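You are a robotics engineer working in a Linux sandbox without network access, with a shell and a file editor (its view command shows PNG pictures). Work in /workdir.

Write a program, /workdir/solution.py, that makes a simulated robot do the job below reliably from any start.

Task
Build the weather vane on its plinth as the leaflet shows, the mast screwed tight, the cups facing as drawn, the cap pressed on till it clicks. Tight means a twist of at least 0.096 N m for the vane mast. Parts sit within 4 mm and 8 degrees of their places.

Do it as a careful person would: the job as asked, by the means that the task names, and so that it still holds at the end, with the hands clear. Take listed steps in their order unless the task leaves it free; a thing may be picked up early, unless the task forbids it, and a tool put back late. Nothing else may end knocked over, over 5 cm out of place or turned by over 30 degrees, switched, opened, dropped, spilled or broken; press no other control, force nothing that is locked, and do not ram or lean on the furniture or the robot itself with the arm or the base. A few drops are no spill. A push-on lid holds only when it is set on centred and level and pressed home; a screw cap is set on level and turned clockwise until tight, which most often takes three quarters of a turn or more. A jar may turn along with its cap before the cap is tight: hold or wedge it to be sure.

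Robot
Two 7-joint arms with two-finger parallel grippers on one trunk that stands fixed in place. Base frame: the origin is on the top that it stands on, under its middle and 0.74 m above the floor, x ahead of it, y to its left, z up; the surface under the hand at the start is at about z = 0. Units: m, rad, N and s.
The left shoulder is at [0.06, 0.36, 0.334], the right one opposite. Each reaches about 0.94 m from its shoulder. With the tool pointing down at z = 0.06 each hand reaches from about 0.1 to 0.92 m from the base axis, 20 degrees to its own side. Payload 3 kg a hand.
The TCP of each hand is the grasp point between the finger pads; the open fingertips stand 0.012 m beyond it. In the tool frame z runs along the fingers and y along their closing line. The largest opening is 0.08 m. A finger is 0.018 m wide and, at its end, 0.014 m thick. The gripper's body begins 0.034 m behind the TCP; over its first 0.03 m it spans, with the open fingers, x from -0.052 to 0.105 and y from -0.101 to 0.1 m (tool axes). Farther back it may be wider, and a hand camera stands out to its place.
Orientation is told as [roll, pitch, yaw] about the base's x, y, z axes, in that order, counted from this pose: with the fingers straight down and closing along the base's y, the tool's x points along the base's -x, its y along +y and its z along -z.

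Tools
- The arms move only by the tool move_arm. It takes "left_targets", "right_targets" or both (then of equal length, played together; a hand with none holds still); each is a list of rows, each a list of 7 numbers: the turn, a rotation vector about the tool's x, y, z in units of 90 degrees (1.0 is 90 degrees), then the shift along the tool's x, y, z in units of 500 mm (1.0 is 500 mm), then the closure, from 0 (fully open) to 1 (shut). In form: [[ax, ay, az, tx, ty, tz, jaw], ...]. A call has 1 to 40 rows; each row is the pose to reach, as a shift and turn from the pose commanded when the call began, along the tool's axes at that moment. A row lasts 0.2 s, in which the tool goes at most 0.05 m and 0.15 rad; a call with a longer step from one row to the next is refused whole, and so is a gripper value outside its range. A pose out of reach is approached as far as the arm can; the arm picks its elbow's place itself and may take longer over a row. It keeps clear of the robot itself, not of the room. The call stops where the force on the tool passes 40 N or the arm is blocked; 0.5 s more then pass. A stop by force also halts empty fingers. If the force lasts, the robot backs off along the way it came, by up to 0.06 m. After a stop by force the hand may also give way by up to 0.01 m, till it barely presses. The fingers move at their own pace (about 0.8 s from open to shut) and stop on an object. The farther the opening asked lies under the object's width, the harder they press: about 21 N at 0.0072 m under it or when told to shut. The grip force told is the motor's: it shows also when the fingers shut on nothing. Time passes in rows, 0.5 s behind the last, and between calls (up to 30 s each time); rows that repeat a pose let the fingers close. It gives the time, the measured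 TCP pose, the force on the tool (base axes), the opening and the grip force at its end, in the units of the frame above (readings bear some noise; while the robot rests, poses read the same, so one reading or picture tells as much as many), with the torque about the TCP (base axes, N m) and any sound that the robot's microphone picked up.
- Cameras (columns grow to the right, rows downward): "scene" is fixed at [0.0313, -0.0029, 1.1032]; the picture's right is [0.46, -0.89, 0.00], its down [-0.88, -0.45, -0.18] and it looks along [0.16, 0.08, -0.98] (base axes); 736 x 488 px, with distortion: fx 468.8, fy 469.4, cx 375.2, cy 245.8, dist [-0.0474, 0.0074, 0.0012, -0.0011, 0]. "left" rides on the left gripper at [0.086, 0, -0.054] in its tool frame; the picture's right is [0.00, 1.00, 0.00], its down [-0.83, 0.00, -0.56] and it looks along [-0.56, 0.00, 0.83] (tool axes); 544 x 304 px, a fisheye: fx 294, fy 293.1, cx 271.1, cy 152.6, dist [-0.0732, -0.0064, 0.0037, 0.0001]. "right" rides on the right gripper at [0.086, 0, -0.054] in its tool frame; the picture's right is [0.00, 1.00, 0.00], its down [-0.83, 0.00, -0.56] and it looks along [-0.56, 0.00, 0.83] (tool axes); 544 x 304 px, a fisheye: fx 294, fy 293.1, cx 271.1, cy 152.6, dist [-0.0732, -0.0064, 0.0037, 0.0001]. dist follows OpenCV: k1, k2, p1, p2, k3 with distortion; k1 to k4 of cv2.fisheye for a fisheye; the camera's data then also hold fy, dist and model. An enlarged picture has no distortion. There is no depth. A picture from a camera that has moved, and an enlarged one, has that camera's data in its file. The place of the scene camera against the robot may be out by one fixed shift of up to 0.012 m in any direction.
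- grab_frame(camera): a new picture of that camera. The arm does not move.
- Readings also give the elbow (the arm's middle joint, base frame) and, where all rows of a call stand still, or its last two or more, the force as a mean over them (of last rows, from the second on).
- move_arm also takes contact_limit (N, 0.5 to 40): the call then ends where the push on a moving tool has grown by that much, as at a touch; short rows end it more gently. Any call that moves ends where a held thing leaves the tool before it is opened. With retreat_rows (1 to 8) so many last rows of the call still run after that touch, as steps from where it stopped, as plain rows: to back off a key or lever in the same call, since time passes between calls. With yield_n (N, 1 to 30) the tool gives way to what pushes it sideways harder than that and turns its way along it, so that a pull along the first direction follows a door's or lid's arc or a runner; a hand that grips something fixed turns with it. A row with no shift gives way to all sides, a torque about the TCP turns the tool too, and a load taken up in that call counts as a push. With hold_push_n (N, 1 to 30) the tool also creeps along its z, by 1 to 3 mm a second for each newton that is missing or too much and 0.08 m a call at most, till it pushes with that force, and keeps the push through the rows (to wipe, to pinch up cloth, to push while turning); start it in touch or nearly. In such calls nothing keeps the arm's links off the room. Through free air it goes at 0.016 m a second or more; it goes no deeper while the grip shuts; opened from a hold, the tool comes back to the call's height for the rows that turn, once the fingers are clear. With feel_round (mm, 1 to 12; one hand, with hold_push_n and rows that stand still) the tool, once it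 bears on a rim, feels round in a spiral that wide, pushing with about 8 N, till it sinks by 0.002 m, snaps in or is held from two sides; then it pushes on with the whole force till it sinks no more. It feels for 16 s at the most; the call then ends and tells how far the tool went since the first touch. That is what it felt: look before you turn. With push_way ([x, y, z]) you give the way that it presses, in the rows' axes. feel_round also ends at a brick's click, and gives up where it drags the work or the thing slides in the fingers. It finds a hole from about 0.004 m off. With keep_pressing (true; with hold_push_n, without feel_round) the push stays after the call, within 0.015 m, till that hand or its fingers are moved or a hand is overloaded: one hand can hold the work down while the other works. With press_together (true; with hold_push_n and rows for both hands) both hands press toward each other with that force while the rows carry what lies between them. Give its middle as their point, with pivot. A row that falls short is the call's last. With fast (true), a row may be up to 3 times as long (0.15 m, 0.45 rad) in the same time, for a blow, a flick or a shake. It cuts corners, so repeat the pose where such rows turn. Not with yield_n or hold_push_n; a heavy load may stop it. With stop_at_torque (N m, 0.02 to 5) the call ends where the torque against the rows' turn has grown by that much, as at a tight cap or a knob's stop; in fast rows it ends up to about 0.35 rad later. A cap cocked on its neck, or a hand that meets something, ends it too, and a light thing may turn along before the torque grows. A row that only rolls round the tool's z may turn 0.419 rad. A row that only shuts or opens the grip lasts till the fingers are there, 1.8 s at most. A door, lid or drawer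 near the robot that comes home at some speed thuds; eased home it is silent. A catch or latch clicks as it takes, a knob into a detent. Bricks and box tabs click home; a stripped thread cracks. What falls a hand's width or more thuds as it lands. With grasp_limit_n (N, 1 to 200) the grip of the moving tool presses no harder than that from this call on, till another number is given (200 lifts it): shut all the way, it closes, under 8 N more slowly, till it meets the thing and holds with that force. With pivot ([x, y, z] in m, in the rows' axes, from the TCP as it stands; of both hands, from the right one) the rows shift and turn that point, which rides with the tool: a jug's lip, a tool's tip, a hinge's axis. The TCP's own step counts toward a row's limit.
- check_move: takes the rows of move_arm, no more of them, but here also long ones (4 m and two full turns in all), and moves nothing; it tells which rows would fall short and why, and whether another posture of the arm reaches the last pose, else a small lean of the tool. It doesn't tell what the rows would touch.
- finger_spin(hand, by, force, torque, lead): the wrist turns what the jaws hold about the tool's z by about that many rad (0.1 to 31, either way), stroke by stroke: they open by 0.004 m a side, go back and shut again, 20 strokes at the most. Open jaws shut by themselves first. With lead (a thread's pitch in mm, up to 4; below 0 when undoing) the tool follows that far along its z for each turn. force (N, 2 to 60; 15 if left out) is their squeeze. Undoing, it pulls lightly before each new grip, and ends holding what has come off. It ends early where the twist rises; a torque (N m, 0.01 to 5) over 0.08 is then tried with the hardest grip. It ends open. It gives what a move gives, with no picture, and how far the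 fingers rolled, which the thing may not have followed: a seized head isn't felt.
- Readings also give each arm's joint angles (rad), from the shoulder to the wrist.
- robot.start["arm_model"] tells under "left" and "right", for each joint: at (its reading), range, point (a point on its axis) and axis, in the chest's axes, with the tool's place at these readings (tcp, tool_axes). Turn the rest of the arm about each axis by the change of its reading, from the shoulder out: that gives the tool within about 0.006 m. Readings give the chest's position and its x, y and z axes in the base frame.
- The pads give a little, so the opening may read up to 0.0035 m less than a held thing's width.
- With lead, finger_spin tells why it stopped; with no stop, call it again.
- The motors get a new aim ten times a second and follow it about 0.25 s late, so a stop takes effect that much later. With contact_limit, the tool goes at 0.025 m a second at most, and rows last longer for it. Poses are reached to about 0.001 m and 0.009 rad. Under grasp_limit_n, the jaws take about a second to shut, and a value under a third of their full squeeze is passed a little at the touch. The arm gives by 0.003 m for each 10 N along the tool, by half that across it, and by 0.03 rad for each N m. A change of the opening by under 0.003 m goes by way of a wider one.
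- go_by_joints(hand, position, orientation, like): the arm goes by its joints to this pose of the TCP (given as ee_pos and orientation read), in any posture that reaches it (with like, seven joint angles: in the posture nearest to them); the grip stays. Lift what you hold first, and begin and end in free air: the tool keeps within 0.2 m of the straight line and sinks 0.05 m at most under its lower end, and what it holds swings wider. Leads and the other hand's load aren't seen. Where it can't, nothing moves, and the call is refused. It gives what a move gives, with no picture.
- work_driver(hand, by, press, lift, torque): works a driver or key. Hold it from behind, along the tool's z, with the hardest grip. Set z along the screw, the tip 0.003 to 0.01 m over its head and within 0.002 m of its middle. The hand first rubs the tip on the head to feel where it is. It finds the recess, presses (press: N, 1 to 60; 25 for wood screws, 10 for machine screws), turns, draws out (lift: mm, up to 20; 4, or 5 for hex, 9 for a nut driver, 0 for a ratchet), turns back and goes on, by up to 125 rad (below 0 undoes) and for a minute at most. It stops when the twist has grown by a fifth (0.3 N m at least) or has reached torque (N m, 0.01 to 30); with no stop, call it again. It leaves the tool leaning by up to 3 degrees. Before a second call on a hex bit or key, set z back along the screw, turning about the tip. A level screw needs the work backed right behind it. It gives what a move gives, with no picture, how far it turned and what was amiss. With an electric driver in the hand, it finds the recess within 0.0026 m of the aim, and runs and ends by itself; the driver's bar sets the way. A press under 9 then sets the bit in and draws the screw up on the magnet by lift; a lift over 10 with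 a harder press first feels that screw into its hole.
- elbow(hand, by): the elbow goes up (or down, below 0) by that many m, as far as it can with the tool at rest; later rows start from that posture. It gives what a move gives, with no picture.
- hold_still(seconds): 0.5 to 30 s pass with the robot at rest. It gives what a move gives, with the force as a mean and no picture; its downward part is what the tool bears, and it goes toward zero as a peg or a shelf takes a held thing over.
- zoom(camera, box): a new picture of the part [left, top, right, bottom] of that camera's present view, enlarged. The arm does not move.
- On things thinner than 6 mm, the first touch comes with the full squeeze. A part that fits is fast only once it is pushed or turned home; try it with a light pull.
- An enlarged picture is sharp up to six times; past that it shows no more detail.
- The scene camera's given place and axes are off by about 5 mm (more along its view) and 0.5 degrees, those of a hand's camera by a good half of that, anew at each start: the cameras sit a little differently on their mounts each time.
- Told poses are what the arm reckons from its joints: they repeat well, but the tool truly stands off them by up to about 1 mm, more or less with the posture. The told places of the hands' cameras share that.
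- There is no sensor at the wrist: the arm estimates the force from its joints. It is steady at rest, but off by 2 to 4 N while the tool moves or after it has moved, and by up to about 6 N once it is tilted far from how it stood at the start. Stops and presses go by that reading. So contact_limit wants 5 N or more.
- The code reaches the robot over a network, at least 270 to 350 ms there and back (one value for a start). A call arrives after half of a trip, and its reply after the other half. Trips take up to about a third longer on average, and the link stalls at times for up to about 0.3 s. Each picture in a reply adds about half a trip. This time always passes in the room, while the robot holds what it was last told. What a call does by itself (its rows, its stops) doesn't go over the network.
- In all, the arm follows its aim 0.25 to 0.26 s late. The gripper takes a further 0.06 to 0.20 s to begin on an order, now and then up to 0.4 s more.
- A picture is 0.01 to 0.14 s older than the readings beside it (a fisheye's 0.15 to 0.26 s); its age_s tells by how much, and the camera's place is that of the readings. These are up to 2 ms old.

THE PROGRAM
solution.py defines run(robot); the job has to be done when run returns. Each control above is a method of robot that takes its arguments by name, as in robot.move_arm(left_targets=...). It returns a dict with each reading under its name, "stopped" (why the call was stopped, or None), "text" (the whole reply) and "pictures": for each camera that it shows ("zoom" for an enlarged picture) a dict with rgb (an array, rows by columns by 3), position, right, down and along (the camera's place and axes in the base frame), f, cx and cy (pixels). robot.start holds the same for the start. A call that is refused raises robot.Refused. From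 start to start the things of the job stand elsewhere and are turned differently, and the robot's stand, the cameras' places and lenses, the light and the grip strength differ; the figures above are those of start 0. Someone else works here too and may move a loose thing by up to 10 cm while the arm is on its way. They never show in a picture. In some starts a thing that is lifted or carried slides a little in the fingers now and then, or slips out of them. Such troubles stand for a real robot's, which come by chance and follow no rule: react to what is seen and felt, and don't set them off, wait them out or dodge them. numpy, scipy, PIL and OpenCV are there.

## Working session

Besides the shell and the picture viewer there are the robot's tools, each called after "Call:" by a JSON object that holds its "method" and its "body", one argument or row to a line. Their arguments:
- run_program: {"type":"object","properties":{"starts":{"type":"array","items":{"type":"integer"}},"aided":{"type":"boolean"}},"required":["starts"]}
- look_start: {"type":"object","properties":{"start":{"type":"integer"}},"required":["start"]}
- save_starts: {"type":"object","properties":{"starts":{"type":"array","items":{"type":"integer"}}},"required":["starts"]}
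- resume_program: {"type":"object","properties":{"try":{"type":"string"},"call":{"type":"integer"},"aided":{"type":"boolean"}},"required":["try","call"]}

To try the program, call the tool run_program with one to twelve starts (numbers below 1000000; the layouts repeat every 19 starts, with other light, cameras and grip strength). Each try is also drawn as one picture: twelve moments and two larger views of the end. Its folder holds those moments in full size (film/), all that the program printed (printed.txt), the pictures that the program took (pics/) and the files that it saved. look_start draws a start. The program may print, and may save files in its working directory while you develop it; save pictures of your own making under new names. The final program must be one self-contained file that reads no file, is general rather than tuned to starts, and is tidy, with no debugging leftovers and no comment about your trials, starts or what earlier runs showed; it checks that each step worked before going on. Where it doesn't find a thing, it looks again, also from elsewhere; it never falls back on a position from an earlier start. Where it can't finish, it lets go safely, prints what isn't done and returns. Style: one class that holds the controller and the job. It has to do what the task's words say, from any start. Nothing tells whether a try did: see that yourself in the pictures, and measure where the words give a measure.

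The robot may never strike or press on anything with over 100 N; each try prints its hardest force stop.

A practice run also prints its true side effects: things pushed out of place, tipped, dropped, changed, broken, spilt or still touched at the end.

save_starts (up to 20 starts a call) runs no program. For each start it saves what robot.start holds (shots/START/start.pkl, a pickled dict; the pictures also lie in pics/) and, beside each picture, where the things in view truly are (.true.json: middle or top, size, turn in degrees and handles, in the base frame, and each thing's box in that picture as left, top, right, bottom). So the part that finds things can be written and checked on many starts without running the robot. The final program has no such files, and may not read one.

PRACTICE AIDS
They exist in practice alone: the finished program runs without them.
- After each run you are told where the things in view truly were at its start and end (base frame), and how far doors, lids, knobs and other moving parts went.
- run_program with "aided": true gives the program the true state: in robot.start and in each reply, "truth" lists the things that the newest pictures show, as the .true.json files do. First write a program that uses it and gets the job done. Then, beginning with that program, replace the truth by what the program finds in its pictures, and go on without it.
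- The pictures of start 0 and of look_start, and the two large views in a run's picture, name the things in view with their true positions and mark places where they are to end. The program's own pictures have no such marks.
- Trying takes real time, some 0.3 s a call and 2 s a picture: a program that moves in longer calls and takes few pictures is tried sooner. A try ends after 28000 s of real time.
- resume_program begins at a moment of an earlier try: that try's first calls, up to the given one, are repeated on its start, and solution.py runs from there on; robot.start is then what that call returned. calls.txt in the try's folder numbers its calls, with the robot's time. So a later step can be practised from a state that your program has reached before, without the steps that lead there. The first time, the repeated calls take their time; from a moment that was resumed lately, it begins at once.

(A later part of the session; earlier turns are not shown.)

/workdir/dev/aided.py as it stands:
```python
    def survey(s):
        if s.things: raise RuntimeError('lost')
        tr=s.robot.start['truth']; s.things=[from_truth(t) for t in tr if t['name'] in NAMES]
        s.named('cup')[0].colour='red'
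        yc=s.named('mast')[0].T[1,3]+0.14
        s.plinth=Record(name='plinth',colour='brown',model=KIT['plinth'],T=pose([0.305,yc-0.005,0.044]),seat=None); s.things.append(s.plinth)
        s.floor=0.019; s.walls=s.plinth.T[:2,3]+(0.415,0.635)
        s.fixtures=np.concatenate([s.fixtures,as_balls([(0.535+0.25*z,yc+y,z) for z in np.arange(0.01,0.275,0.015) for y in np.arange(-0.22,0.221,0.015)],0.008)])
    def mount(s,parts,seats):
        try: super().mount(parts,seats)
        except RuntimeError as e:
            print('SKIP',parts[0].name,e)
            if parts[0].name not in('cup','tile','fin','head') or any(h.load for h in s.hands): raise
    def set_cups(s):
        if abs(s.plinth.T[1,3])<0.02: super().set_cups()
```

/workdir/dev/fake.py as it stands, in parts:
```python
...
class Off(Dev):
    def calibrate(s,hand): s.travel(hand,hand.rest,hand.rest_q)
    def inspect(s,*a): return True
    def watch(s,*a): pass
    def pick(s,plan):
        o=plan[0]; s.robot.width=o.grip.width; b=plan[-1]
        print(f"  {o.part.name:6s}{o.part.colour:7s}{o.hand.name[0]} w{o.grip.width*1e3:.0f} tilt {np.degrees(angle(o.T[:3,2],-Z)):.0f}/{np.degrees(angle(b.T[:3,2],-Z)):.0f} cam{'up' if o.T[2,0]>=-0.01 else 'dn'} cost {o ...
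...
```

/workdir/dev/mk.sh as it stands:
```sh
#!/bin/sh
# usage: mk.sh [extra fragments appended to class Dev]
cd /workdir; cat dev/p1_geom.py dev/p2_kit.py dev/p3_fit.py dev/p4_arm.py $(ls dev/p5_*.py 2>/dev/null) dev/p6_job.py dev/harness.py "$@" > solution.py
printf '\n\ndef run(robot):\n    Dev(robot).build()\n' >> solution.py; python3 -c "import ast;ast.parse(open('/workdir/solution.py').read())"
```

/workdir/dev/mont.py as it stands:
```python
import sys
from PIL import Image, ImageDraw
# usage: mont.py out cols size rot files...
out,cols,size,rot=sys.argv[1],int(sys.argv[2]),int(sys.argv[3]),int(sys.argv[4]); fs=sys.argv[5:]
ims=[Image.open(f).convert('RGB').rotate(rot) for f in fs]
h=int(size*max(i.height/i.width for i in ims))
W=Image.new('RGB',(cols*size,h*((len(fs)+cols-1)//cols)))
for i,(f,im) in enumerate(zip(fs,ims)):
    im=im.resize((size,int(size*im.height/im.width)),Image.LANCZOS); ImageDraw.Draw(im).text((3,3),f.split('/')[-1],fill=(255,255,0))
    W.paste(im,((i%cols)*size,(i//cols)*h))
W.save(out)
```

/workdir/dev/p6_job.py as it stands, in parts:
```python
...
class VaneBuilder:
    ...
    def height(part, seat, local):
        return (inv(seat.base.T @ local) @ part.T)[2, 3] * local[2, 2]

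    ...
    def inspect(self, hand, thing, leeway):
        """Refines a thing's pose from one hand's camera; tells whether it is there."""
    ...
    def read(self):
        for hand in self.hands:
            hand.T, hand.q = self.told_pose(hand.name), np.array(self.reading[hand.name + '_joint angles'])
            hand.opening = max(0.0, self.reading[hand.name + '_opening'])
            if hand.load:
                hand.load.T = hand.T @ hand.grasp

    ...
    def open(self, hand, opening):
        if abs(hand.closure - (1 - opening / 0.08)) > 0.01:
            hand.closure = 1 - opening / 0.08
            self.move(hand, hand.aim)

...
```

Call:
{"method": "run_program", "body": {
  "starts": [3,11,16,9],
  "aided": true
}}

```text
start 3: the program ran to its end; ended at 15 s after 10 calls; force stops 0; side effects: none; picture: runs/009_start3/film.png
truly, at the start (base frame, m): north tile middle [0.245, 0.265, 0.044], turned 0.0 degrees; east tile middle [0.245, 0.165, 0.044], turned 0.0 degrees; south tile middle [0.245, 0.315, 0.044], turned 0.0 degrees; west tile middle [0.245, 0.215, 0.044], turned 0.0 degrees; bearing bead middle [0.47, 0.07, 0.026], turned -90.0 degrees; arrow shaft middle [0.455, 0.255, 0.029], turned -90.0 degrees; arrow head middle [0.36, 0.173, 0.041], turned -90.0 degrees; tail fin middle [0.36, 0.315, 0.044], turned -90.0 degrees; spacer tube middle [0.47, 0.005, 0.04], turned -90.0 degrees; rotor cross middle [0.405, -0.295, 0.03], turned -45.0 degrees; wind cup middle [0.426, -0.115, 0.047], turned 89.0 degrees; wind cup middle [0.417, 0.014, 0.047], turned -42.0 degrees; wind cup middle [0.206, -0.235, 0.047], turned -79.0 degrees; wind cup middle [0.217, -0.406, 0.047], turned 170.0 degrees; vane mast middle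 [0.47, -0.14, 0.115], turned -90.0 degrees; spindle cap middle [0.47, -0.065, 0.028], turned -90.0 degrees
truly, at the end (base frame, m): north tile middle [0.245, 0.265, 0.044], turned 0.0 degrees; east tile middle [0.245, 0.165, 0.044], turned 0.0 degrees; south tile middle [0.245, 0.315, 0.044], turned 0.0 degrees; west tile middle [0.245, 0.215, 0.044], turned 0.0 degrees; bearing bead middle [0.47, 0.07, 0.026], turned -90.0 degrees; arrow shaft middle [0.455, 0.255, 0.029], turned -90.0 degrees; arrow head middle [0.36, 0.173, 0.041], turned -90.0 degrees; tail fin middle [0.36, 0.315, 0.044], turned -90.0 degrees; spacer tube middle [0.47, 0.005, 0.04], turned -90.0 degrees; rotor cross middle [0.405, -0.295, 0.03], turned -45.0 degrees; wind cup middle [0.426, -0.115, 0.047], turned 89.0 degrees; wind cup middle [0.417, 0.014, 0.047], turned -42.0 degrees; wind cup middle [0.206, -0.235, 0.047], turned -79.0 degrees; wind cup middle [0.217, -0.406, 0.047], turned 170.0 degrees; vane mast middle [0.47, -0.14, 0.115], turned -90.0 degrees; spindle cap middle [0.47, -0.065, 0.028], turned -90.0 degrees
mast: it is not where it was; trying again
mast: lost; trying again
mast: lost; trying again
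mast: lost; trying again
mast: lost; trying again
mast: lost; trying again
SKIP mast lost
Stopped: lost. Not done: mast, tiles, bead, shaft, fin and head, spacer, cross, cups, cap.

start 11: the program ran to its end; ended at 15 s after 10 calls; force stops 0; side effects: none; picture: runs/009_start11/film.png
truly, at the start (base frame, m): north tile middle [0.245, 0.265, 0.044], turned 0.0 degrees; east tile middle [0.245, 0.165, 0.044], turned 0.0 degrees; south tile middle [0.245, 0.315, 0.044], turned 0.0 degrees; west tile middle [0.245, 0.215, 0.044], turned 0.0 degrees; bearing bead middle [0.47, 0.07, 0.026], turned -90.0 degrees; arrow shaft middle [0.455, 0.255, 0.029], turned -90.0 degrees; arrow head middle [0.36, 0.173, 0.041], turned -90.0 degrees; tail fin middle [0.36, 0.315, 0.044], turned -90.0 degrees; spacer tube middle [0.47, 0.005, 0.04], turned -90.0 degrees; rotor cross middle [0.405, -0.295, 0.03], turned -45.0 degrees; wind cup middle [0.245, -0.3, 0.048], turned -90.0 degrees; wind cup middle [0.416, 0.085, 0.047], turned 103.0 degrees; wind cup middle [0.307, -0.112, 0.047], turned -21.0 degrees; wind cup middle [0.245, -0.375, 0.048], turned -90.0 degrees; vane mast middle [0.47, -0.14, 0.115], turned -90.0 degrees; spindle cap middle [0.47, -0.065, 0.028], turned -90.0 degrees
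truly, at the end (base frame, m): north tile middle [0.245, 0.265, 0.044], turned 0.0 degrees; east tile middle [0.245, 0.165, 0.044], turned 0.0 degrees; south tile middle [0.245, 0.315, 0.044], turned 0.0 degrees; west tile middle [0.245, 0.215, 0.044], turned 0.0 degrees; bearing bead middle [0.47, 0.07, 0.026], turned -90.0 degrees; arrow shaft middle [0.455, 0.255, 0.029], turned -90.0 degrees; arrow head middle [0.36, 0.173, 0.041], turned -90.0 degrees; tail fin middle [0.36, 0.315, 0.044], turned -90.0 degrees; spacer tube middle [0.47, 0.005, 0.04], turned -90.0 degrees; rotor cross middle [0.405, -0.295, 0.03], turned -45.0 degrees; wind cup middle [0.245, -0.3, 0.048], turned -90.0 degrees; wind cup middle [0.416, 0.085, 0.047], turned 103.0 degrees; wind cup middle [0.307, -0.112, 0.047], turned -21.0 degrees; wind cup middle [0.245, -0.375, 0.048], turned -90.0 degrees; vane mast middle [0.47, -0.14, 0.115], turned -90.0 degrees; spindle cap middle [0.47, -0.065, 0.028], turned -90.0 degrees
mast: it is not where it was; trying again
mast: lost; trying again
mast: lost; trying again
mast: lost; trying again
mast: lost; trying again
mast: lost; trying again
SKIP mast lost
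Stopped: lost. Not done: mast, tiles, bead, shaft, fin and head, spacer, cross, cups, cap.

start 16: the program ran to its end; ended at 16 s after 10 calls; force stops 0; side effects: none; picture: runs/009_start16/film.png
truly, at the start (base frame, m): north tile middle [0.245, 0.365, 0.044], turned 0.0 degrees; east tile middle [0.245, 0.265, 0.044], turned 0.0 degrees; south tile middle [0.245, 0.415, 0.044], turned 0.0 degrees; west tile middle [0.245, 0.315, 0.044], turned 0.0 degrees; bearing bead middle [0.47, 0.17, 0.026], turned -90.0 degrees; arrow shaft middle [0.455, 0.355, 0.029], turned -90.0 degrees; arrow head middle [0.36, 0.273, 0.041], turned -90.0 degrees; tail fin middle [0.36, 0.415, 0.044], turned -90.0 degrees; spacer tube middle [0.47, 0.105, 0.04], turned -90.0 degrees; rotor cross middle [0.405, -0.195, 0.03], turned -45.0 degrees; wind cup middle [0.242, -0.168, 0.047], turned -6.0 degrees; wind cup middle [0.206, -0.064, 0.047], turned 64.0 degrees; wind cup middle [0.194, -0.268, 0.047], turned 176.0 degrees; wind cup middle [0.272, -0.006, 0.047], turned -18.0 degrees; vane mast middle [0.47, -0.04, 0.115], turned -90.0 degrees; spindle cap middle [0.47, 0.035, 0.028], turned -90.0 degrees
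truly, at the end (base frame, m): north tile middle [0.245, 0.365, 0.044], turned 0.0 degrees; east tile middle [0.245, 0.265, 0.044], turned 0.0 degrees; south tile middle [0.245, 0.415, 0.044], turned 0.0 degrees; west tile middle [0.245, 0.315, 0.044], turned 0.0 degrees; bearing bead middle [0.47, 0.17, 0.026], turned -90.0 degrees; arrow shaft middle [0.455, 0.355, 0.029], turned -90.0 degrees; arrow head middle [0.36, 0.273, 0.041], turned -90.0 degrees; tail fin middle [0.36, 0.415, 0.044], turned -90.0 degrees; spacer tube middle [0.47, 0.105, 0.04], turned -90.0 degrees; rotor cross middle [0.405, -0.195, 0.03], turned -45.0 degrees; wind cup middle [0.242, -0.168, 0.047], turned -6.0 degrees; wind cup middle [0.206, -0.064, 0.047], turned 64.0 degrees; wind cup middle [0.194, -0.268, 0.047], turned 176.0 degrees; wind cup middle [0.272, -0.006, 0.047], turned -18.0 degrees; vane mast middle [0.47, -0.04, 0.115], turned -90.0 degrees; spindle cap middle [0.47, 0.035, 0.028], turned -90.0 degrees
mast: it is not where it was; trying again
mast: lost; trying again
mast: lost; trying again
mast: lost; trying again
mast: lost; trying again
mast: lost; trying again
SKIP mast lost
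Stopped: lost. Not done: mast, tiles, bead, shaft, fin and head, spacer, cross, cups, cap.

start 9: the program ran to its end; ended at 16 s after 10 calls; force stops 0; side effects: none; picture: runs/009_start9/film.png
truly, at the start (base frame, m): north tile middle [0.245, 0.215, 0.044], turned 0.0 degrees; east tile middle [0.245, 0.115, 0.044], turned 0.0 degrees; south tile middle [0.245, 0.265, 0.044], turned 0.0 degrees; west tile middle [0.245, 0.165, 0.044], turned 0.0 degrees; bearing bead middle [0.47, 0.02, 0.026], turned -90.0 degrees; arrow shaft middle [0.455, 0.205, 0.029], turned -90.0 degrees; arrow head middle [0.36, 0.123, 0.041], turned -90.0 degrees; tail fin middle [0.36, 0.265, 0.044], turned -90.0 degrees; spacer tube middle [0.47, -0.045, 0.04], turned -90.0 degrees; rotor cross middle [0.405, -0.345, 0.03], turned -45.0 degrees; wind cup middle [0.245, -0.35, 0.048], turned -90.0 degrees; wind cup middle [0.349, -0.183, 0.047], turned 3.0 degrees; wind cup middle [0.207, -0.044, 0.047], turned 83.0 degrees; wind cup middle [0.208, -0.448, 0.047], turned 45.0 degrees; vane mast middle [0.47, -0.19, 0.115], turned -90.0 degrees; spindle cap middle [0.47, -0.115, 0.028], turned -90.0 degrees
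truly, at the end (base frame, m): north tile middle [0.245, 0.215, 0.044], turned 0.0 degrees; east tile middle [0.245, 0.115, 0.044], turned 0.0 degrees; south tile middle [0.245, 0.265, 0.044], turned 0.0 degrees; west tile middle [0.245, 0.165, 0.044], turned 0.0 degrees; bearing bead middle [0.47, 0.02, 0.026], turned -90.0 degrees; arrow shaft middle [0.455, 0.205, 0.029], turned -90.0 degrees; arrow head middle [0.36, 0.123, 0.041], turned -90.0 degrees; tail fin middle [0.36, 0.265, 0.044], turned -90.0 degrees; spacer tube middle [0.47, -0.045, 0.04], turned -90.0 degrees; rotor cross middle [0.405, -0.345, 0.03], turned -45.0 degrees; wind cup middle [0.245, -0.35, 0.048], turned -90.0 degrees; wind cup middle [0.349, -0.183, 0.047], turned 3.0 degrees; wind cup middle [0.207, -0.044, 0.047], turned 83.0 degrees; wind cup middle [0.208, -0.448, 0.047], turned 45.0 degrees; vane mast middle [0.47, -0.19, 0.115], turned -90.0 degrees; spindle cap middle [0.47, -0.115, 0.028], turned -90.0 degrees
mast: it is not where it was; trying again
mast: lost; trying again
mast: lost; trying again
mast: lost; trying again
mast: lost; trying again
mast: lost; trying again
SKIP mast lost
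Stopped: lost. Not done: mast, tiles, bead, shaft, fin and head, spacer, cross, cups, cap.
```

```bash
cd /workdir && cut -c1-220 runs/009_start3/log.txt; python3 dev/mont.py /tmp/a.png 3 500 0 runs/009_start3/v003.jpg runs/009_start16/v003.jpg runs/009_start3/v001.jpg
```

```text
   2.3     go_b l [0.3594, 0.3801, 0.5194] [-0.003, 0.245, -0.004] F [0.6, -0.2, 1.2] op 0.0801 0.0  dq 0.01 
   2.3 #001 cal 0.9867799878120422 [-2.2  2.   0.1]
   5.6     go_b r [0.3593, -0.3802, 0.5198] [0.004, 0.248, 0.0] F [-0.3, -0.7, -0.4] op 0.0801 0.0  dq 0.01 
   5.6 #002 cal 0.9644607901573181 [ 0.7  1.1 -3.3]
   9.5     move r [0.3597, -0.3801, 0.5198] [0.0, 0.249, 0.0] F [-0.6, -0.3, -0.7] op 0.0242 0.1   cpu 1.3
  12.0     go_b r [0.4697, -0.1397, 0.2547] [-0.003, 0.003, 0.522] F [1.1, 0.2, 0.0] op 0.0242 0.1  dq 0.04 
  12.0 #003 inspect mast 0.0 0 [0. 0. 0.] [0. 0. 0.]
  15.0     go_b r [0.3597, -0.3805, 0.5201] [0.002, 0.248, 0.0] F [-0.2, 0.2, -1.0] op 0.0242 0.2  dq 0.00 
```

View /tmp/a.png

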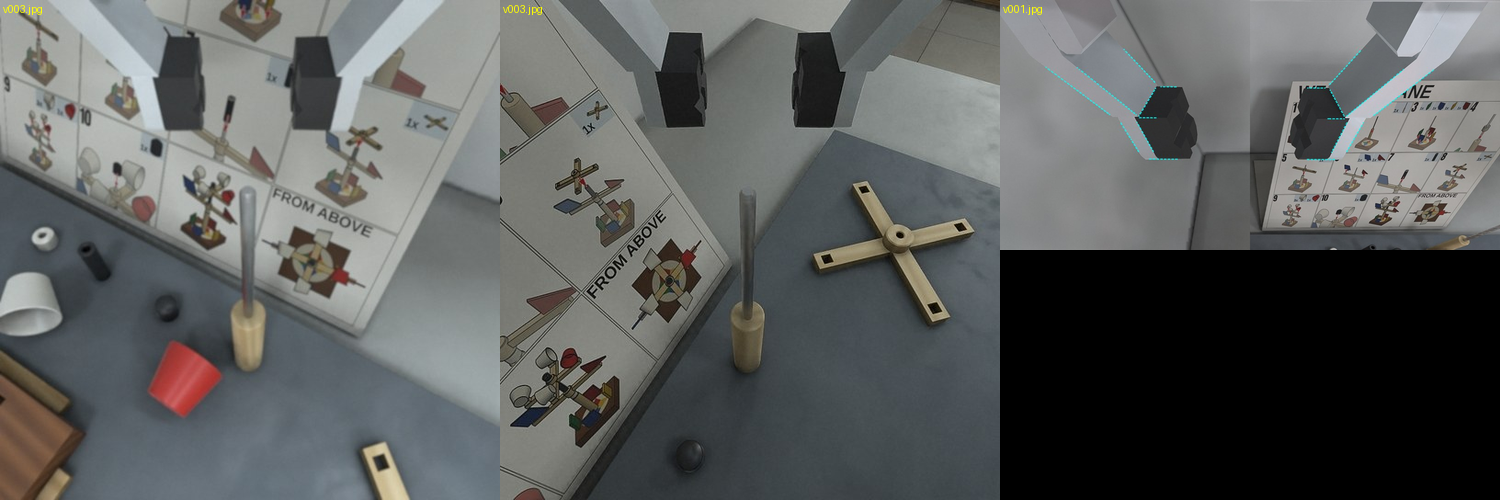

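```bash
cd /workdir && python3 - <<'E'
s=open('dev/p3_fit.py').read()
s=s.replace('''- grow
            rate =''','''- grow
            if height.max() < 0.02:  # the camera's own housing
                continue
            rate =''')
open('dev/p3_fit.py','w').write(s)
s=open('dev/aided.py').read()
s=s.replace("        if s.things: raise RuntimeError('lost')\n","        if s.things: raise KeyboardInterrupt('lost')\n")
open('dev/aided.py','w').write(s)
s=open('dev/harness.py').read()
s+='''    def inspect(s,*a):
        r=super().inspect(*a); return r or s.lenient
    lenient=False
'''
open('dev/harness.py','w').write(s)
open('dev/aided.py','a').write("    lenient=True\n")
E
dev/mk.sh dev/aided.py; (sleep 200; ps aux --sort=-%cpu | head -8 | cut -c1-200 > /tmp/ps.txt) > /dev/null 2>&1 &
```

```text
(no output)
```

Call:
{"method": "run_program", "body": {
  "starts": [3,9],
  "aided": true
}}

```text
start 3: the program did not end by itself; ended at 17 s after 12 calls; force stops 0; side effects: none; picture: runs/010_start3/film.png
truly, at the start (base frame, m): north tile middle [0.245, 0.265, 0.044], turned 0.0 degrees; east tile middle [0.245, 0.165, 0.044], turned 0.0 degrees; south tile middle [0.245, 0.315, 0.044], turned 0.0 degrees; west tile middle [0.245, 0.215, 0.044], turned 0.0 degrees; bearing bead middle [0.47, 0.07, 0.026], turned -90.0 degrees; arrow shaft middle [0.455, 0.255, 0.029], turned -90.0 degrees; arrow head middle [0.36, 0.173, 0.041], turned -90.0 degrees; tail fin middle [0.36, 0.315, 0.044], turned -90.0 degrees; spacer tube middle [0.47, 0.005, 0.04], turned -90.0 degrees; rotor cross middle [0.405, -0.295, 0.03], turned -45.0 degrees; wind cup middle [0.426, -0.115, 0.047], turned 89.0 degrees; wind cup middle [0.417, 0.014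, 0.047], turned -42.0 degrees; wind cup middle [0.206, -0.235, 0.047], turned -79.0 degrees; wind cup middle [0.217, -0.406, 0.047], turned 170.0 degrees; vane mast middle [0.47, -0.14, 0.115], turned -90.0 degrees; spindle cap middle [0.47, -0.065, 0.028], turned -90.0 degrees
truly, at the end (base frame, m): north tile middle [0.245, 0.265, 0.044], turned 0.0 degrees; east tile middle [0.245, 0.165, 0.044], turned 0.0 degrees; south tile middle [0.245, 0.315, 0.044], turned 0.0 degrees; west tile middle [0.245, 0.215, 0.044], turned 0.0 degrees; bearing bead middle [0.47, 0.07, 0.026], turned -90.0 degrees; arrow shaft middle [0.455, 0.255, 0.029], turned -90.0 degrees; arrow head middle [0.36, 0.173, 0.041], turned -90.0 degrees; tail fin middle [0.36, 0.315, 0.044], turned -90.0 degrees; spacer tube middle [0.47, 0.005, 0.04], turned -90.0 degrees; rotor cross middle [0.405, -0.295, 0.03], turned -45.0 degrees; wind cup middle [0.426, -0.115, 0.047], turned 89.0 degrees; wind cup middle [0.417, 0.014, 0.047], turned -42.0 degrees; wind cup middle [0.206, -0.235, 0.047], turned -79.0 degrees; wind cup middle [0.217, -0.406, 0.047], turned 170.0 degrees; vane mast middle [0.47, -0.14, 0.115], turned -89.0 degrees; spindle cap middle [0.47, -0.065, 0.028], turned -90.0 degrees
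mast: it slipped out of the fingers; trying again
Traceback (most recent call last):
  File "solution.py", line 1209, in run
    Dev(robot).build()
    ~~~~~~~~~~~~~~~~^^
  File "solution.py", line 564, in build
    steps[0][1]()
    ~~~~~~~~~~~^^
  File "solution.py", line 576, in set_mast
    self.mount(self.named('mast'), [self.seat(self.plinth, pose(Z * THREAD_START), 11.2 * MM - THREAD_START)])
    ~~~~~~~~~~^^^^^^^^^^^^^^^^^^^^^^^^^^^^^^^^^^^^^^^^^^^^^^^^^^^^^^^^^^^^^^^^^^^^^^^^^^^^^^^^^^^^^^^^^^^^^^^^
  File "solution.py", line 1199, in mount
    try: super().mount(parts,seats)
         ~~~~~~~~~~~~~^^^^^^^^^^^^^
  File "solution.py", line 630, in mount
    self.advance([part for part in parts if part.seat is None], [s for s in seats if not s.taken])
    ~~~~~~~~~~~~^^^^^^^^^^^^^^^^^^^^^^^^^^^^^^^^^^^^^^^^^^^^^^^^^^^^^^^^^^^^^^^^^^^^^^^^^^^^^^^^^^
  File "solution.py", line 643, in advance
    self.survey()
    ~~~~~~~~~~~^^
  File "solution.py", line 1191, in survey
    if s.things: raise KeyboardInterrupt('lost')
                 ^^^^^^^^^^^^^^^^^^^^^^^^^^^^^^^
KeyboardInterrupt: lost

start 9: the program did not end by itself; ended at 833 s after 577 calls; force stops 1, the hardest at 40 N; side effects: none; picture: runs/010_start9/film.png
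truly, at the start (base frame, m): north tile middle [0.245, 0.215, 0.044], turned 0.0 degrees; east tile middle [0.245, 0.115, 0.044], turned 0.0 degrees; south tile middle [0.245, 0.265, 0.044], turned 0.0 degrees; west tile middle [0.245, 0.165, 0.044], turned 0.0 degrees; bearing bead middle [0.47, 0.02, 0.026], turned -90.0 degrees; arrow shaft middle [0.455, 0.205, 0.029], turned -90.0 degrees; arrow head middle [0.36, 0.123, 0.041], turned -90.0 degrees; tail fin middle [0.36, 0.265, 0.044], turned -90.0 degrees; spacer tube middle [0.47, -0.045, 0.04], turned -90.0 degrees; rotor cross middle [0.405, -0.345, 0.03], turned -45.0 degrees; wind cup middle [0.245, -0.35, 0.048], turned -90.0 degrees; wind cup middle [0.349, -0.183, 0.047], turned 3.0 degrees; wind cup middle [0.207, -0.044, 0.047], turned 83.0 degrees; wind cup middle [0.208, -0.448, 0.047], turned 45.0 degrees; vane mast middle [0.47, -0.19, 0.115], turned -90.0 degrees; spindle cap middle [0.47, -0.115, 0.028], turned -90.0 degrees
truly, at the end (base frame, m): north tile middle [0.357, -0.056, 0.056], turned -90.0 degrees; east tile middle [0.304, -0.108, 0.056], turned 0.0 degrees; south tile middle [0.252, -0.056, 0.056], turned -90.0 degrees; west tile middle [0.304, -0.003, 0.056], turned 0.0 degrees; bearing bead middle [0.305, -0.055, 0.135], turned -67.0 degrees; arrow shaft middle [0.304, -0.055, 0.152], turned -85.0 degrees; arrow head middle [0.312, -0.147, 0.17], turned -85.0 degrees; tail fin middle [0.297, 0.034, 0.172], turned -85.0 degrees; spacer tube middle [0.305, -0.055, 0.183], turned 2.0 degrees; rotor cross middle [0.408, -0.346, 0.03], turned -45.0 degrees; wind cup middle [0.245, -0.35, 0.048], turned -90.0 degrees; wind cup middle [0.349, -0.183, 0.047], turned 2.0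 degrees; wind cup middle [0.207, -0.044, 0.047], turned 83.0 degrees; wind cup middle [0.208, -0.448, 0.047], turned 45.0 degrees; vane mast middle [0.305, -0.055, 0.14], turned -48.0 degrees; spindle cap middle [0.47, -0.115, 0.028], turned -90.0 degrees
done: mast
done: tiles
done: bead
shaft: stopped in row 4 (left hand): the force on the tool passed its limit at 40 N (the readings are from after the stop); the commanded pose is now the measured one; trying again
done: shaft
done: fin and head
done: spacer
cross: it slipped out of the fingers; trying again
Traceback (most recent call last):
  File "solution.py", line 1209, in run
    Dev(robot).build()
    ~~~~~~~~~~~~~~~~^^
  File "solution.py", line 564, in build
    steps[0][1]()
    ~~~~~~~~~~~^^
  File "solution.py", line 559, in <lambda>
    ('spacer', lambda: self.thread('spacer', 124)), ('cross', lambda: self.thread('cross', 166)),
                                                                      ~~~~~~~~~~~^^^^^^^^^^^^^^
  File "solution.py", line 585, in thread
    self.mount(self.named(name), [seat])
    ~~~~~~~~~~^^^^^^^^^^^^^^^^^^^^^^^^^^
  File "solution.py", line 1199, in mount
    try: super().mount(parts,seats)
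         ~~~~~~~~~~~~~^^^^^^^^^^^^^
  File "solution.py", line 630, in mount
    self.advance([part for part in parts if part.seat is None], [s for s in seats if not s.taken])
    ~~~~~~~~~~~~^^^^^^^^^^^^^^^^^^^^^^^^^^^^^^^^^^^^^^^^^^^^^^^^^^^^^^^^^^^^^^^^^^^^^^^^^^^^^^^^^^
  File "solution.py", line 643, in advance
    self.survey()
    ~~~~~~~~~~~^^
  File "solution.py", line 1191, in survey
    if s.things: raise KeyboardInterrupt('lost')
                 ^^^^^^^^^^^^^^^^^^^^^^^^^^^^^^^
KeyboardInterrupt: lost
```

```bash
cd /workdir; cat /tmp/ps.txt | cut -c1-160; tail -5 runs/010_start3/log.txt | cut -c1-420; echo; wc -l runs/010_start9/log.txt; sed -n 1,62p runs/010_start9/log.txt | cut -c1-200
```

```text
USER       PID %CPU %MEM    VSZ   RSS TTY      STAT START   TIME COMMAND
root         1  0.3  0.3  66480 14048 ?        S<Ll 18:48   0:18 /process_api --firecracker-init --addr 0.0.0.0:2024 --max-ws-buffer-size 32768 --block-local-co
root      1620  0.3  0.0      0     0 ?        I    19:26   0:09 [kdamond.0]
root      2228  0.0  0.0      0     0 ?        I    19:53   0:00 [kworker/0:1-cgroup_pidlist_destroy]
root       443  0.0  0.0   1396  1072 ?        S    18:48   0:00 line_io_tools/binary_backend --uid 1000 --gid 1000 --startup-timeout 60 --env {"AWS_CA_BUNDLE":
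  12.0     go_b r [0.4698, -0.1398, 0.2542] [-0.004, 0.004, 0.526] F [0.9, 0.8, -1.2] op 0.0242 0.0  dq 0.04 
  12.0 #003 inspect mast 0.85 331 [-1.7 -0.6 -0.4] [ 0.4 -0.6  0.1]
  14.0     move r [0.4666, -0.1414, 0.1945] [0.0, -0.012, 0.526] F [-0.4, 0.6, 0.5] op 0.0242 0.0   
  15.5     move r [0.4665, -0.1415, 0.1946] [0.0, -0.012, 0.526] F [-0.1, 0.2, 0.4] op 0.0053 27.8   
  17.3     move r [0.4666, -0.1414, 0.2448] [0.0, -0.012, 0.526] F [1.4, 0.6, 0.3] op 0.0 21.3   

783 runs/010_start9/log.txt
   2.3     go_b l [0.3593, 0.3802, 0.52] [0.002, 0.248, -0.002] F [1.6, 0.5, 0.9] op 0.0799 0.0  dq 0.00 
   2.3 #001 cal 0.9664607644081116 [ 1.9 -1.  -1.3]
   5.7     go_b r [0.3597, -0.3805, 0.5202] [0.002, 0.248, 0.0] F [-0.7, -1.3, -2.6] op 0.0799 0.1  dq 0.00 
   5.7 #002 cal 0.9766836762428284 [ 0.   2.2 -7.2]
   9.3     move r [0.3602, -0.3804, 0.52] [0.0, 0.25, 0.0] F [-0.5, -0.9, -2.3] op 0.0238 0.1   cpu 1.2
  11.9     go_b r [0.4698, -0.1898, 0.2546] [0.0, -0.002, 0.527] F [-1.4, -1.9, -3.1] op 0.0238 0.1  dq 0.01 
  11.9 #003 inspect mast 0.87 329 [-0.4 -0.2 -0.6] [ 0.5 -0.8  0.1]
  13.9     move r [0.4667, -0.192, 0.1945] [-0.002, -0.012, 0.527] F [-1.1, -2.8, -2.3] op 0.0238 0.1   
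  15.4     move r [0.4667, -0.1921, 0.1946] [-0.002, -0.012, 0.527] F [-1.8, -2.6, -2.1] op 0.0051 38.0   
  17.3     move r [0.4676, -0.192, 0.2448] [-0.002, -0.012, 0.527] F [-1.6, -2.2, -3.0] op 0.0051 38.1   
  17.3 #004 inspect mast 0.86 350 [ 0.5 -0.1 -1.2] [ 0.1 -0.2 -0. ]
  20.2     go_b r [0.3048, -0.0551, 0.2576] [0.0, 0.007, 1.053] F [0.1, -1.6, -2.2] op 0.0051 38.3  dq 0.02 
  20.2  watcher 3.54 [-0.03  0.19  0.17] 3 273
  23.3     go_b l [0.3169, 0.086, 0.1501] [-0.605, 0.52, -0.311] F [-0.9, 2.9, 4.4] op 0.0799 0.1  dq 0.03 
  23.3 #005 watch mast 0.85 289 0.98 700 [ 0.48  0.72 33.78] [  0.3  -0.2 -59.8]
  23.3       truth mast [0.306, -0.053, 0.178] -60.0 1 est-true [-0.6 -2.1 -0.9]
  23.3  off [ -0.57  -0.67 -24.58] [-0.13  0.33 -0.18]
  26.3     move r [0.3041, -0.056, 0.2328] [-0.002, 0.007, 1.053] F [-0.9, -1.9, -2.0] op 0.0051 38.5   
  26.3 #006 watch mast 0.73 492 0.99 700 [-0.37 -0.58 10.62] [ -0.4  -0.2 -59.8]
  26.3       truth mast [0.305, -0.054, 0.154] -60.0 1 est-true [-0.5 -1.5 -0.3]
  26.3  off [ 0.37  0.58 -1.42] [ 0.44 -0.08 -0.25]
  29.4     move r [0.3046, -0.0556, 0.2315] [-0.002, 0.007, 1.053] F [-2.0, -1.7, -2.0] op 0.0051 38.4   
  29.4 #007 watch mast 0.76 488 1.0 700 [-0.14 -0.16  9.27] [ -0.8  -0.1 -59.7]
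  29.4       truth mast [0.306, -0.054, 0.152] -60.0 1 est-true [-0.7 -0.7  0.5]
  29.4  off [ 0.14  0.16 -0.07] [ 0.71 -0.28 -0.31]
  32.4     move r [0.3046, -0.0552, 0.2267] [-0.002, 0.005, 1.053] F [-2.0, -2.1, -1.9] op 0.0051 38.1   
  32.4 #008 watch mast 0.77 513 0.99 700 [-0.04  0.02  4.54] [ -1.   -0.2 -59.6]
  32.4       truth mast [0.306, -0.053, 0.147] -60.0 1 est-true [-0.4 -0.7  0.9]
  35.7     move r [0.304, -0.0556, 0.2238] [-0.002, 0.002, 1.052] F [-4.9, -6.7, 5.2] op 0.0051 38.5 {'contact_limit': 15}  
  35.7 #009 watch mast 0.74 545 1.0 700 [ 0.04  0.03 -3.08] [ -0.1  -0.1 -59.5]
  35.7       truth mast [0.306, -0.053, 0.144] -60.0 1 est-true [-0.7 -0.8 -3.1]
  38.9     move r [0.3038, -0.0559, 0.2236] [-0.002, 0.002, 1.052] F [-0.7, -2.9, -3.0] op 0.0173 0.0   
  40.6     move r [0.3045, -0.0546, 0.2807] [-0.003, 0.01, 1.052] F [-1.2, -1.8, -2.8] op 0.0173 0.1   
  40.6 #010 watch mast 0.72 532 1.0 700 [0.02 0.06 0.99] [ -0.2  -0.2 -59.8]
  40.6       truth mast [0.305, -0.055, 0.144] -60.0 0 est-true [0.3 0.3 0.5]
  43.3     move r [0.3046, -0.0545, 0.2807] [-0.003, 0.01, 1.052] F [-0.7, -2.0, -2.9] op 0.0241 0.1   
  45.1     go_b r [0.3055, -0.054, 0.2851] [0.005, 0.006, 1.583] F [-0.5, -1.9, -3.9] op 0.0241 0.1  dq 0.01 
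  46.5     move r [0.3056, -0.0542, 0.2245] [0.005, 0.006, 1.579] F [-1.1, -3.3, -1.6] op 0.0241 0.0   
 109.3     fing r [0.3052, -0.0553, 0.2207] [-0.003, 0.004, -1.574] F [-2.1, -2.0, -1.2] op 0.0126 0.0 {'by': 30, 'force': 15, 'torque': 0.14, 'lead': 1.0}   fingers rolled: 18.85 strokes: 7
 170.5     fing r [0.3052, -0.0552, 0.2192] [-0.002, -0.004, 0.483] F [-1.4, -1.6, -2.2] op 0.0122 0.1 {'by': 30, 'force': 15, 'torque': 0.14, 'lead': 1.0}   fingers rolled: 6.004 strokes: 8 stopped: 
 172.1     move r [0.3049, -0.0553, 0.2793] [0.0, -0.004, 0.482] F [-2.3, -3.1, -2.4] op 0.0241 0.1   
 174.3     move l [0.3166, 0.0856, 0.1504] [-0.604, 0.518, -0.309] F [-1.0, 1.8, 1.8] op 0.0238 0.0   
 176.1     go_b l [0.2951, 0.2151, 0.105] [-0.001, 0.7, 0.0] F [0.3, 2.0, 3.6] op 0.0238 0.0  dq 0.05 
 176.1 #011 inspect tile 0.95 312 [ 1.2 -0.  -0.8] [0.  0.2 0.3]
 178.2     move l [0.2571, 0.2158, 0.0592] [-0.002, 0.703, 0.004] F [1.4, 1.6, 4.1] op 0.0238 0.0   
 179.5     move l [0.2573, 0.2158, 0.0593] [-0.004, 0.703, 0.004] F [1.6, 0.7, 3.1] op 0.0054 38.2   
 181.3     move l [0.257, 0.216, 0.1088] [-0.002, 0.703, 0.005] F [-0.7, 0.3, 1.3] op 0.0054 37.9   
 181.3 #012 inspect tile 0.96 268 [-0.6  0.5  0.5] [-0.3  0.5  0.3]
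 184.4     go_b r [0.3599, -0.38, 0.5203] [0.004, 0.248, -0.002] F [0.7, -2.4, -2.2] op 0.0241 0.0  dq 0.01 
 186.5     go_b l [0.3348, 0.2165, 0.23] [-0.007, 0.704, 0.001] F [-1.0, 1.1, 0.8] op 0.0054 38.4  dq 0.06 
 189.0     go_b l [0.358, -0.0671, 0.2481] [-0.002, 0.695, -1.573] F [1.2, 2.3, 0.4] op 0.0054 37.8  dq 0.01 
 190.3     go_b l [0.3585, -0.0663, 0.1075] [0.0, 0.695, -1.569] F [1.3, 1.4, 1.8] op 0.0054 38.1  dq 0.03 
 192.1     move r [0.3597, -0.38, 0.5203] [0.001, 0.25, -0.002] F [0.1, -1.7, 0.0] op 0.0799 0.1   
 192.1  watcher 3.67 [0.29 0.06 0.25] 13 252
 197.3     go_b r [0.553, -0.0297, 0.2729] [0.249, -0.328, -2.998] F [-0.3, -2.0, -1.7] op 0.0799 0.1  dq 0.04 
 197.3 #013 watch tile 0.87 683 0.96 585 [ 0.62  1.09 34.56] [  0.9  -1.9 180. ]
 197.3       truth tile [0.358, -0.054, 0.092] -90.0 0 est-true [-0.2 -1.  -0.5]
 197.3  off [  1.26  -0.54 -23.56] [ 0.58 -1.19  0.03]
 200.3     move l [0.359, -0.0675, 0.0839] [0.019, 0.705, -1.557] F [-0.7, 3.3, 3.5] op 0.0054 37.7   
 200.3 #014 watch tile 0.91 630 0.95 663 [-0.44 -0.04 11.38] [  -0.     0.5 -180. ]
 200.3       truth tile [0.359, -0.056, 0.069] -90.0 1 est-true [-0.4 -0.2 -0.7]
 200.3  off [ 0.    0.44 -0.38] [ 0.02 -0.3  -0.02]
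```

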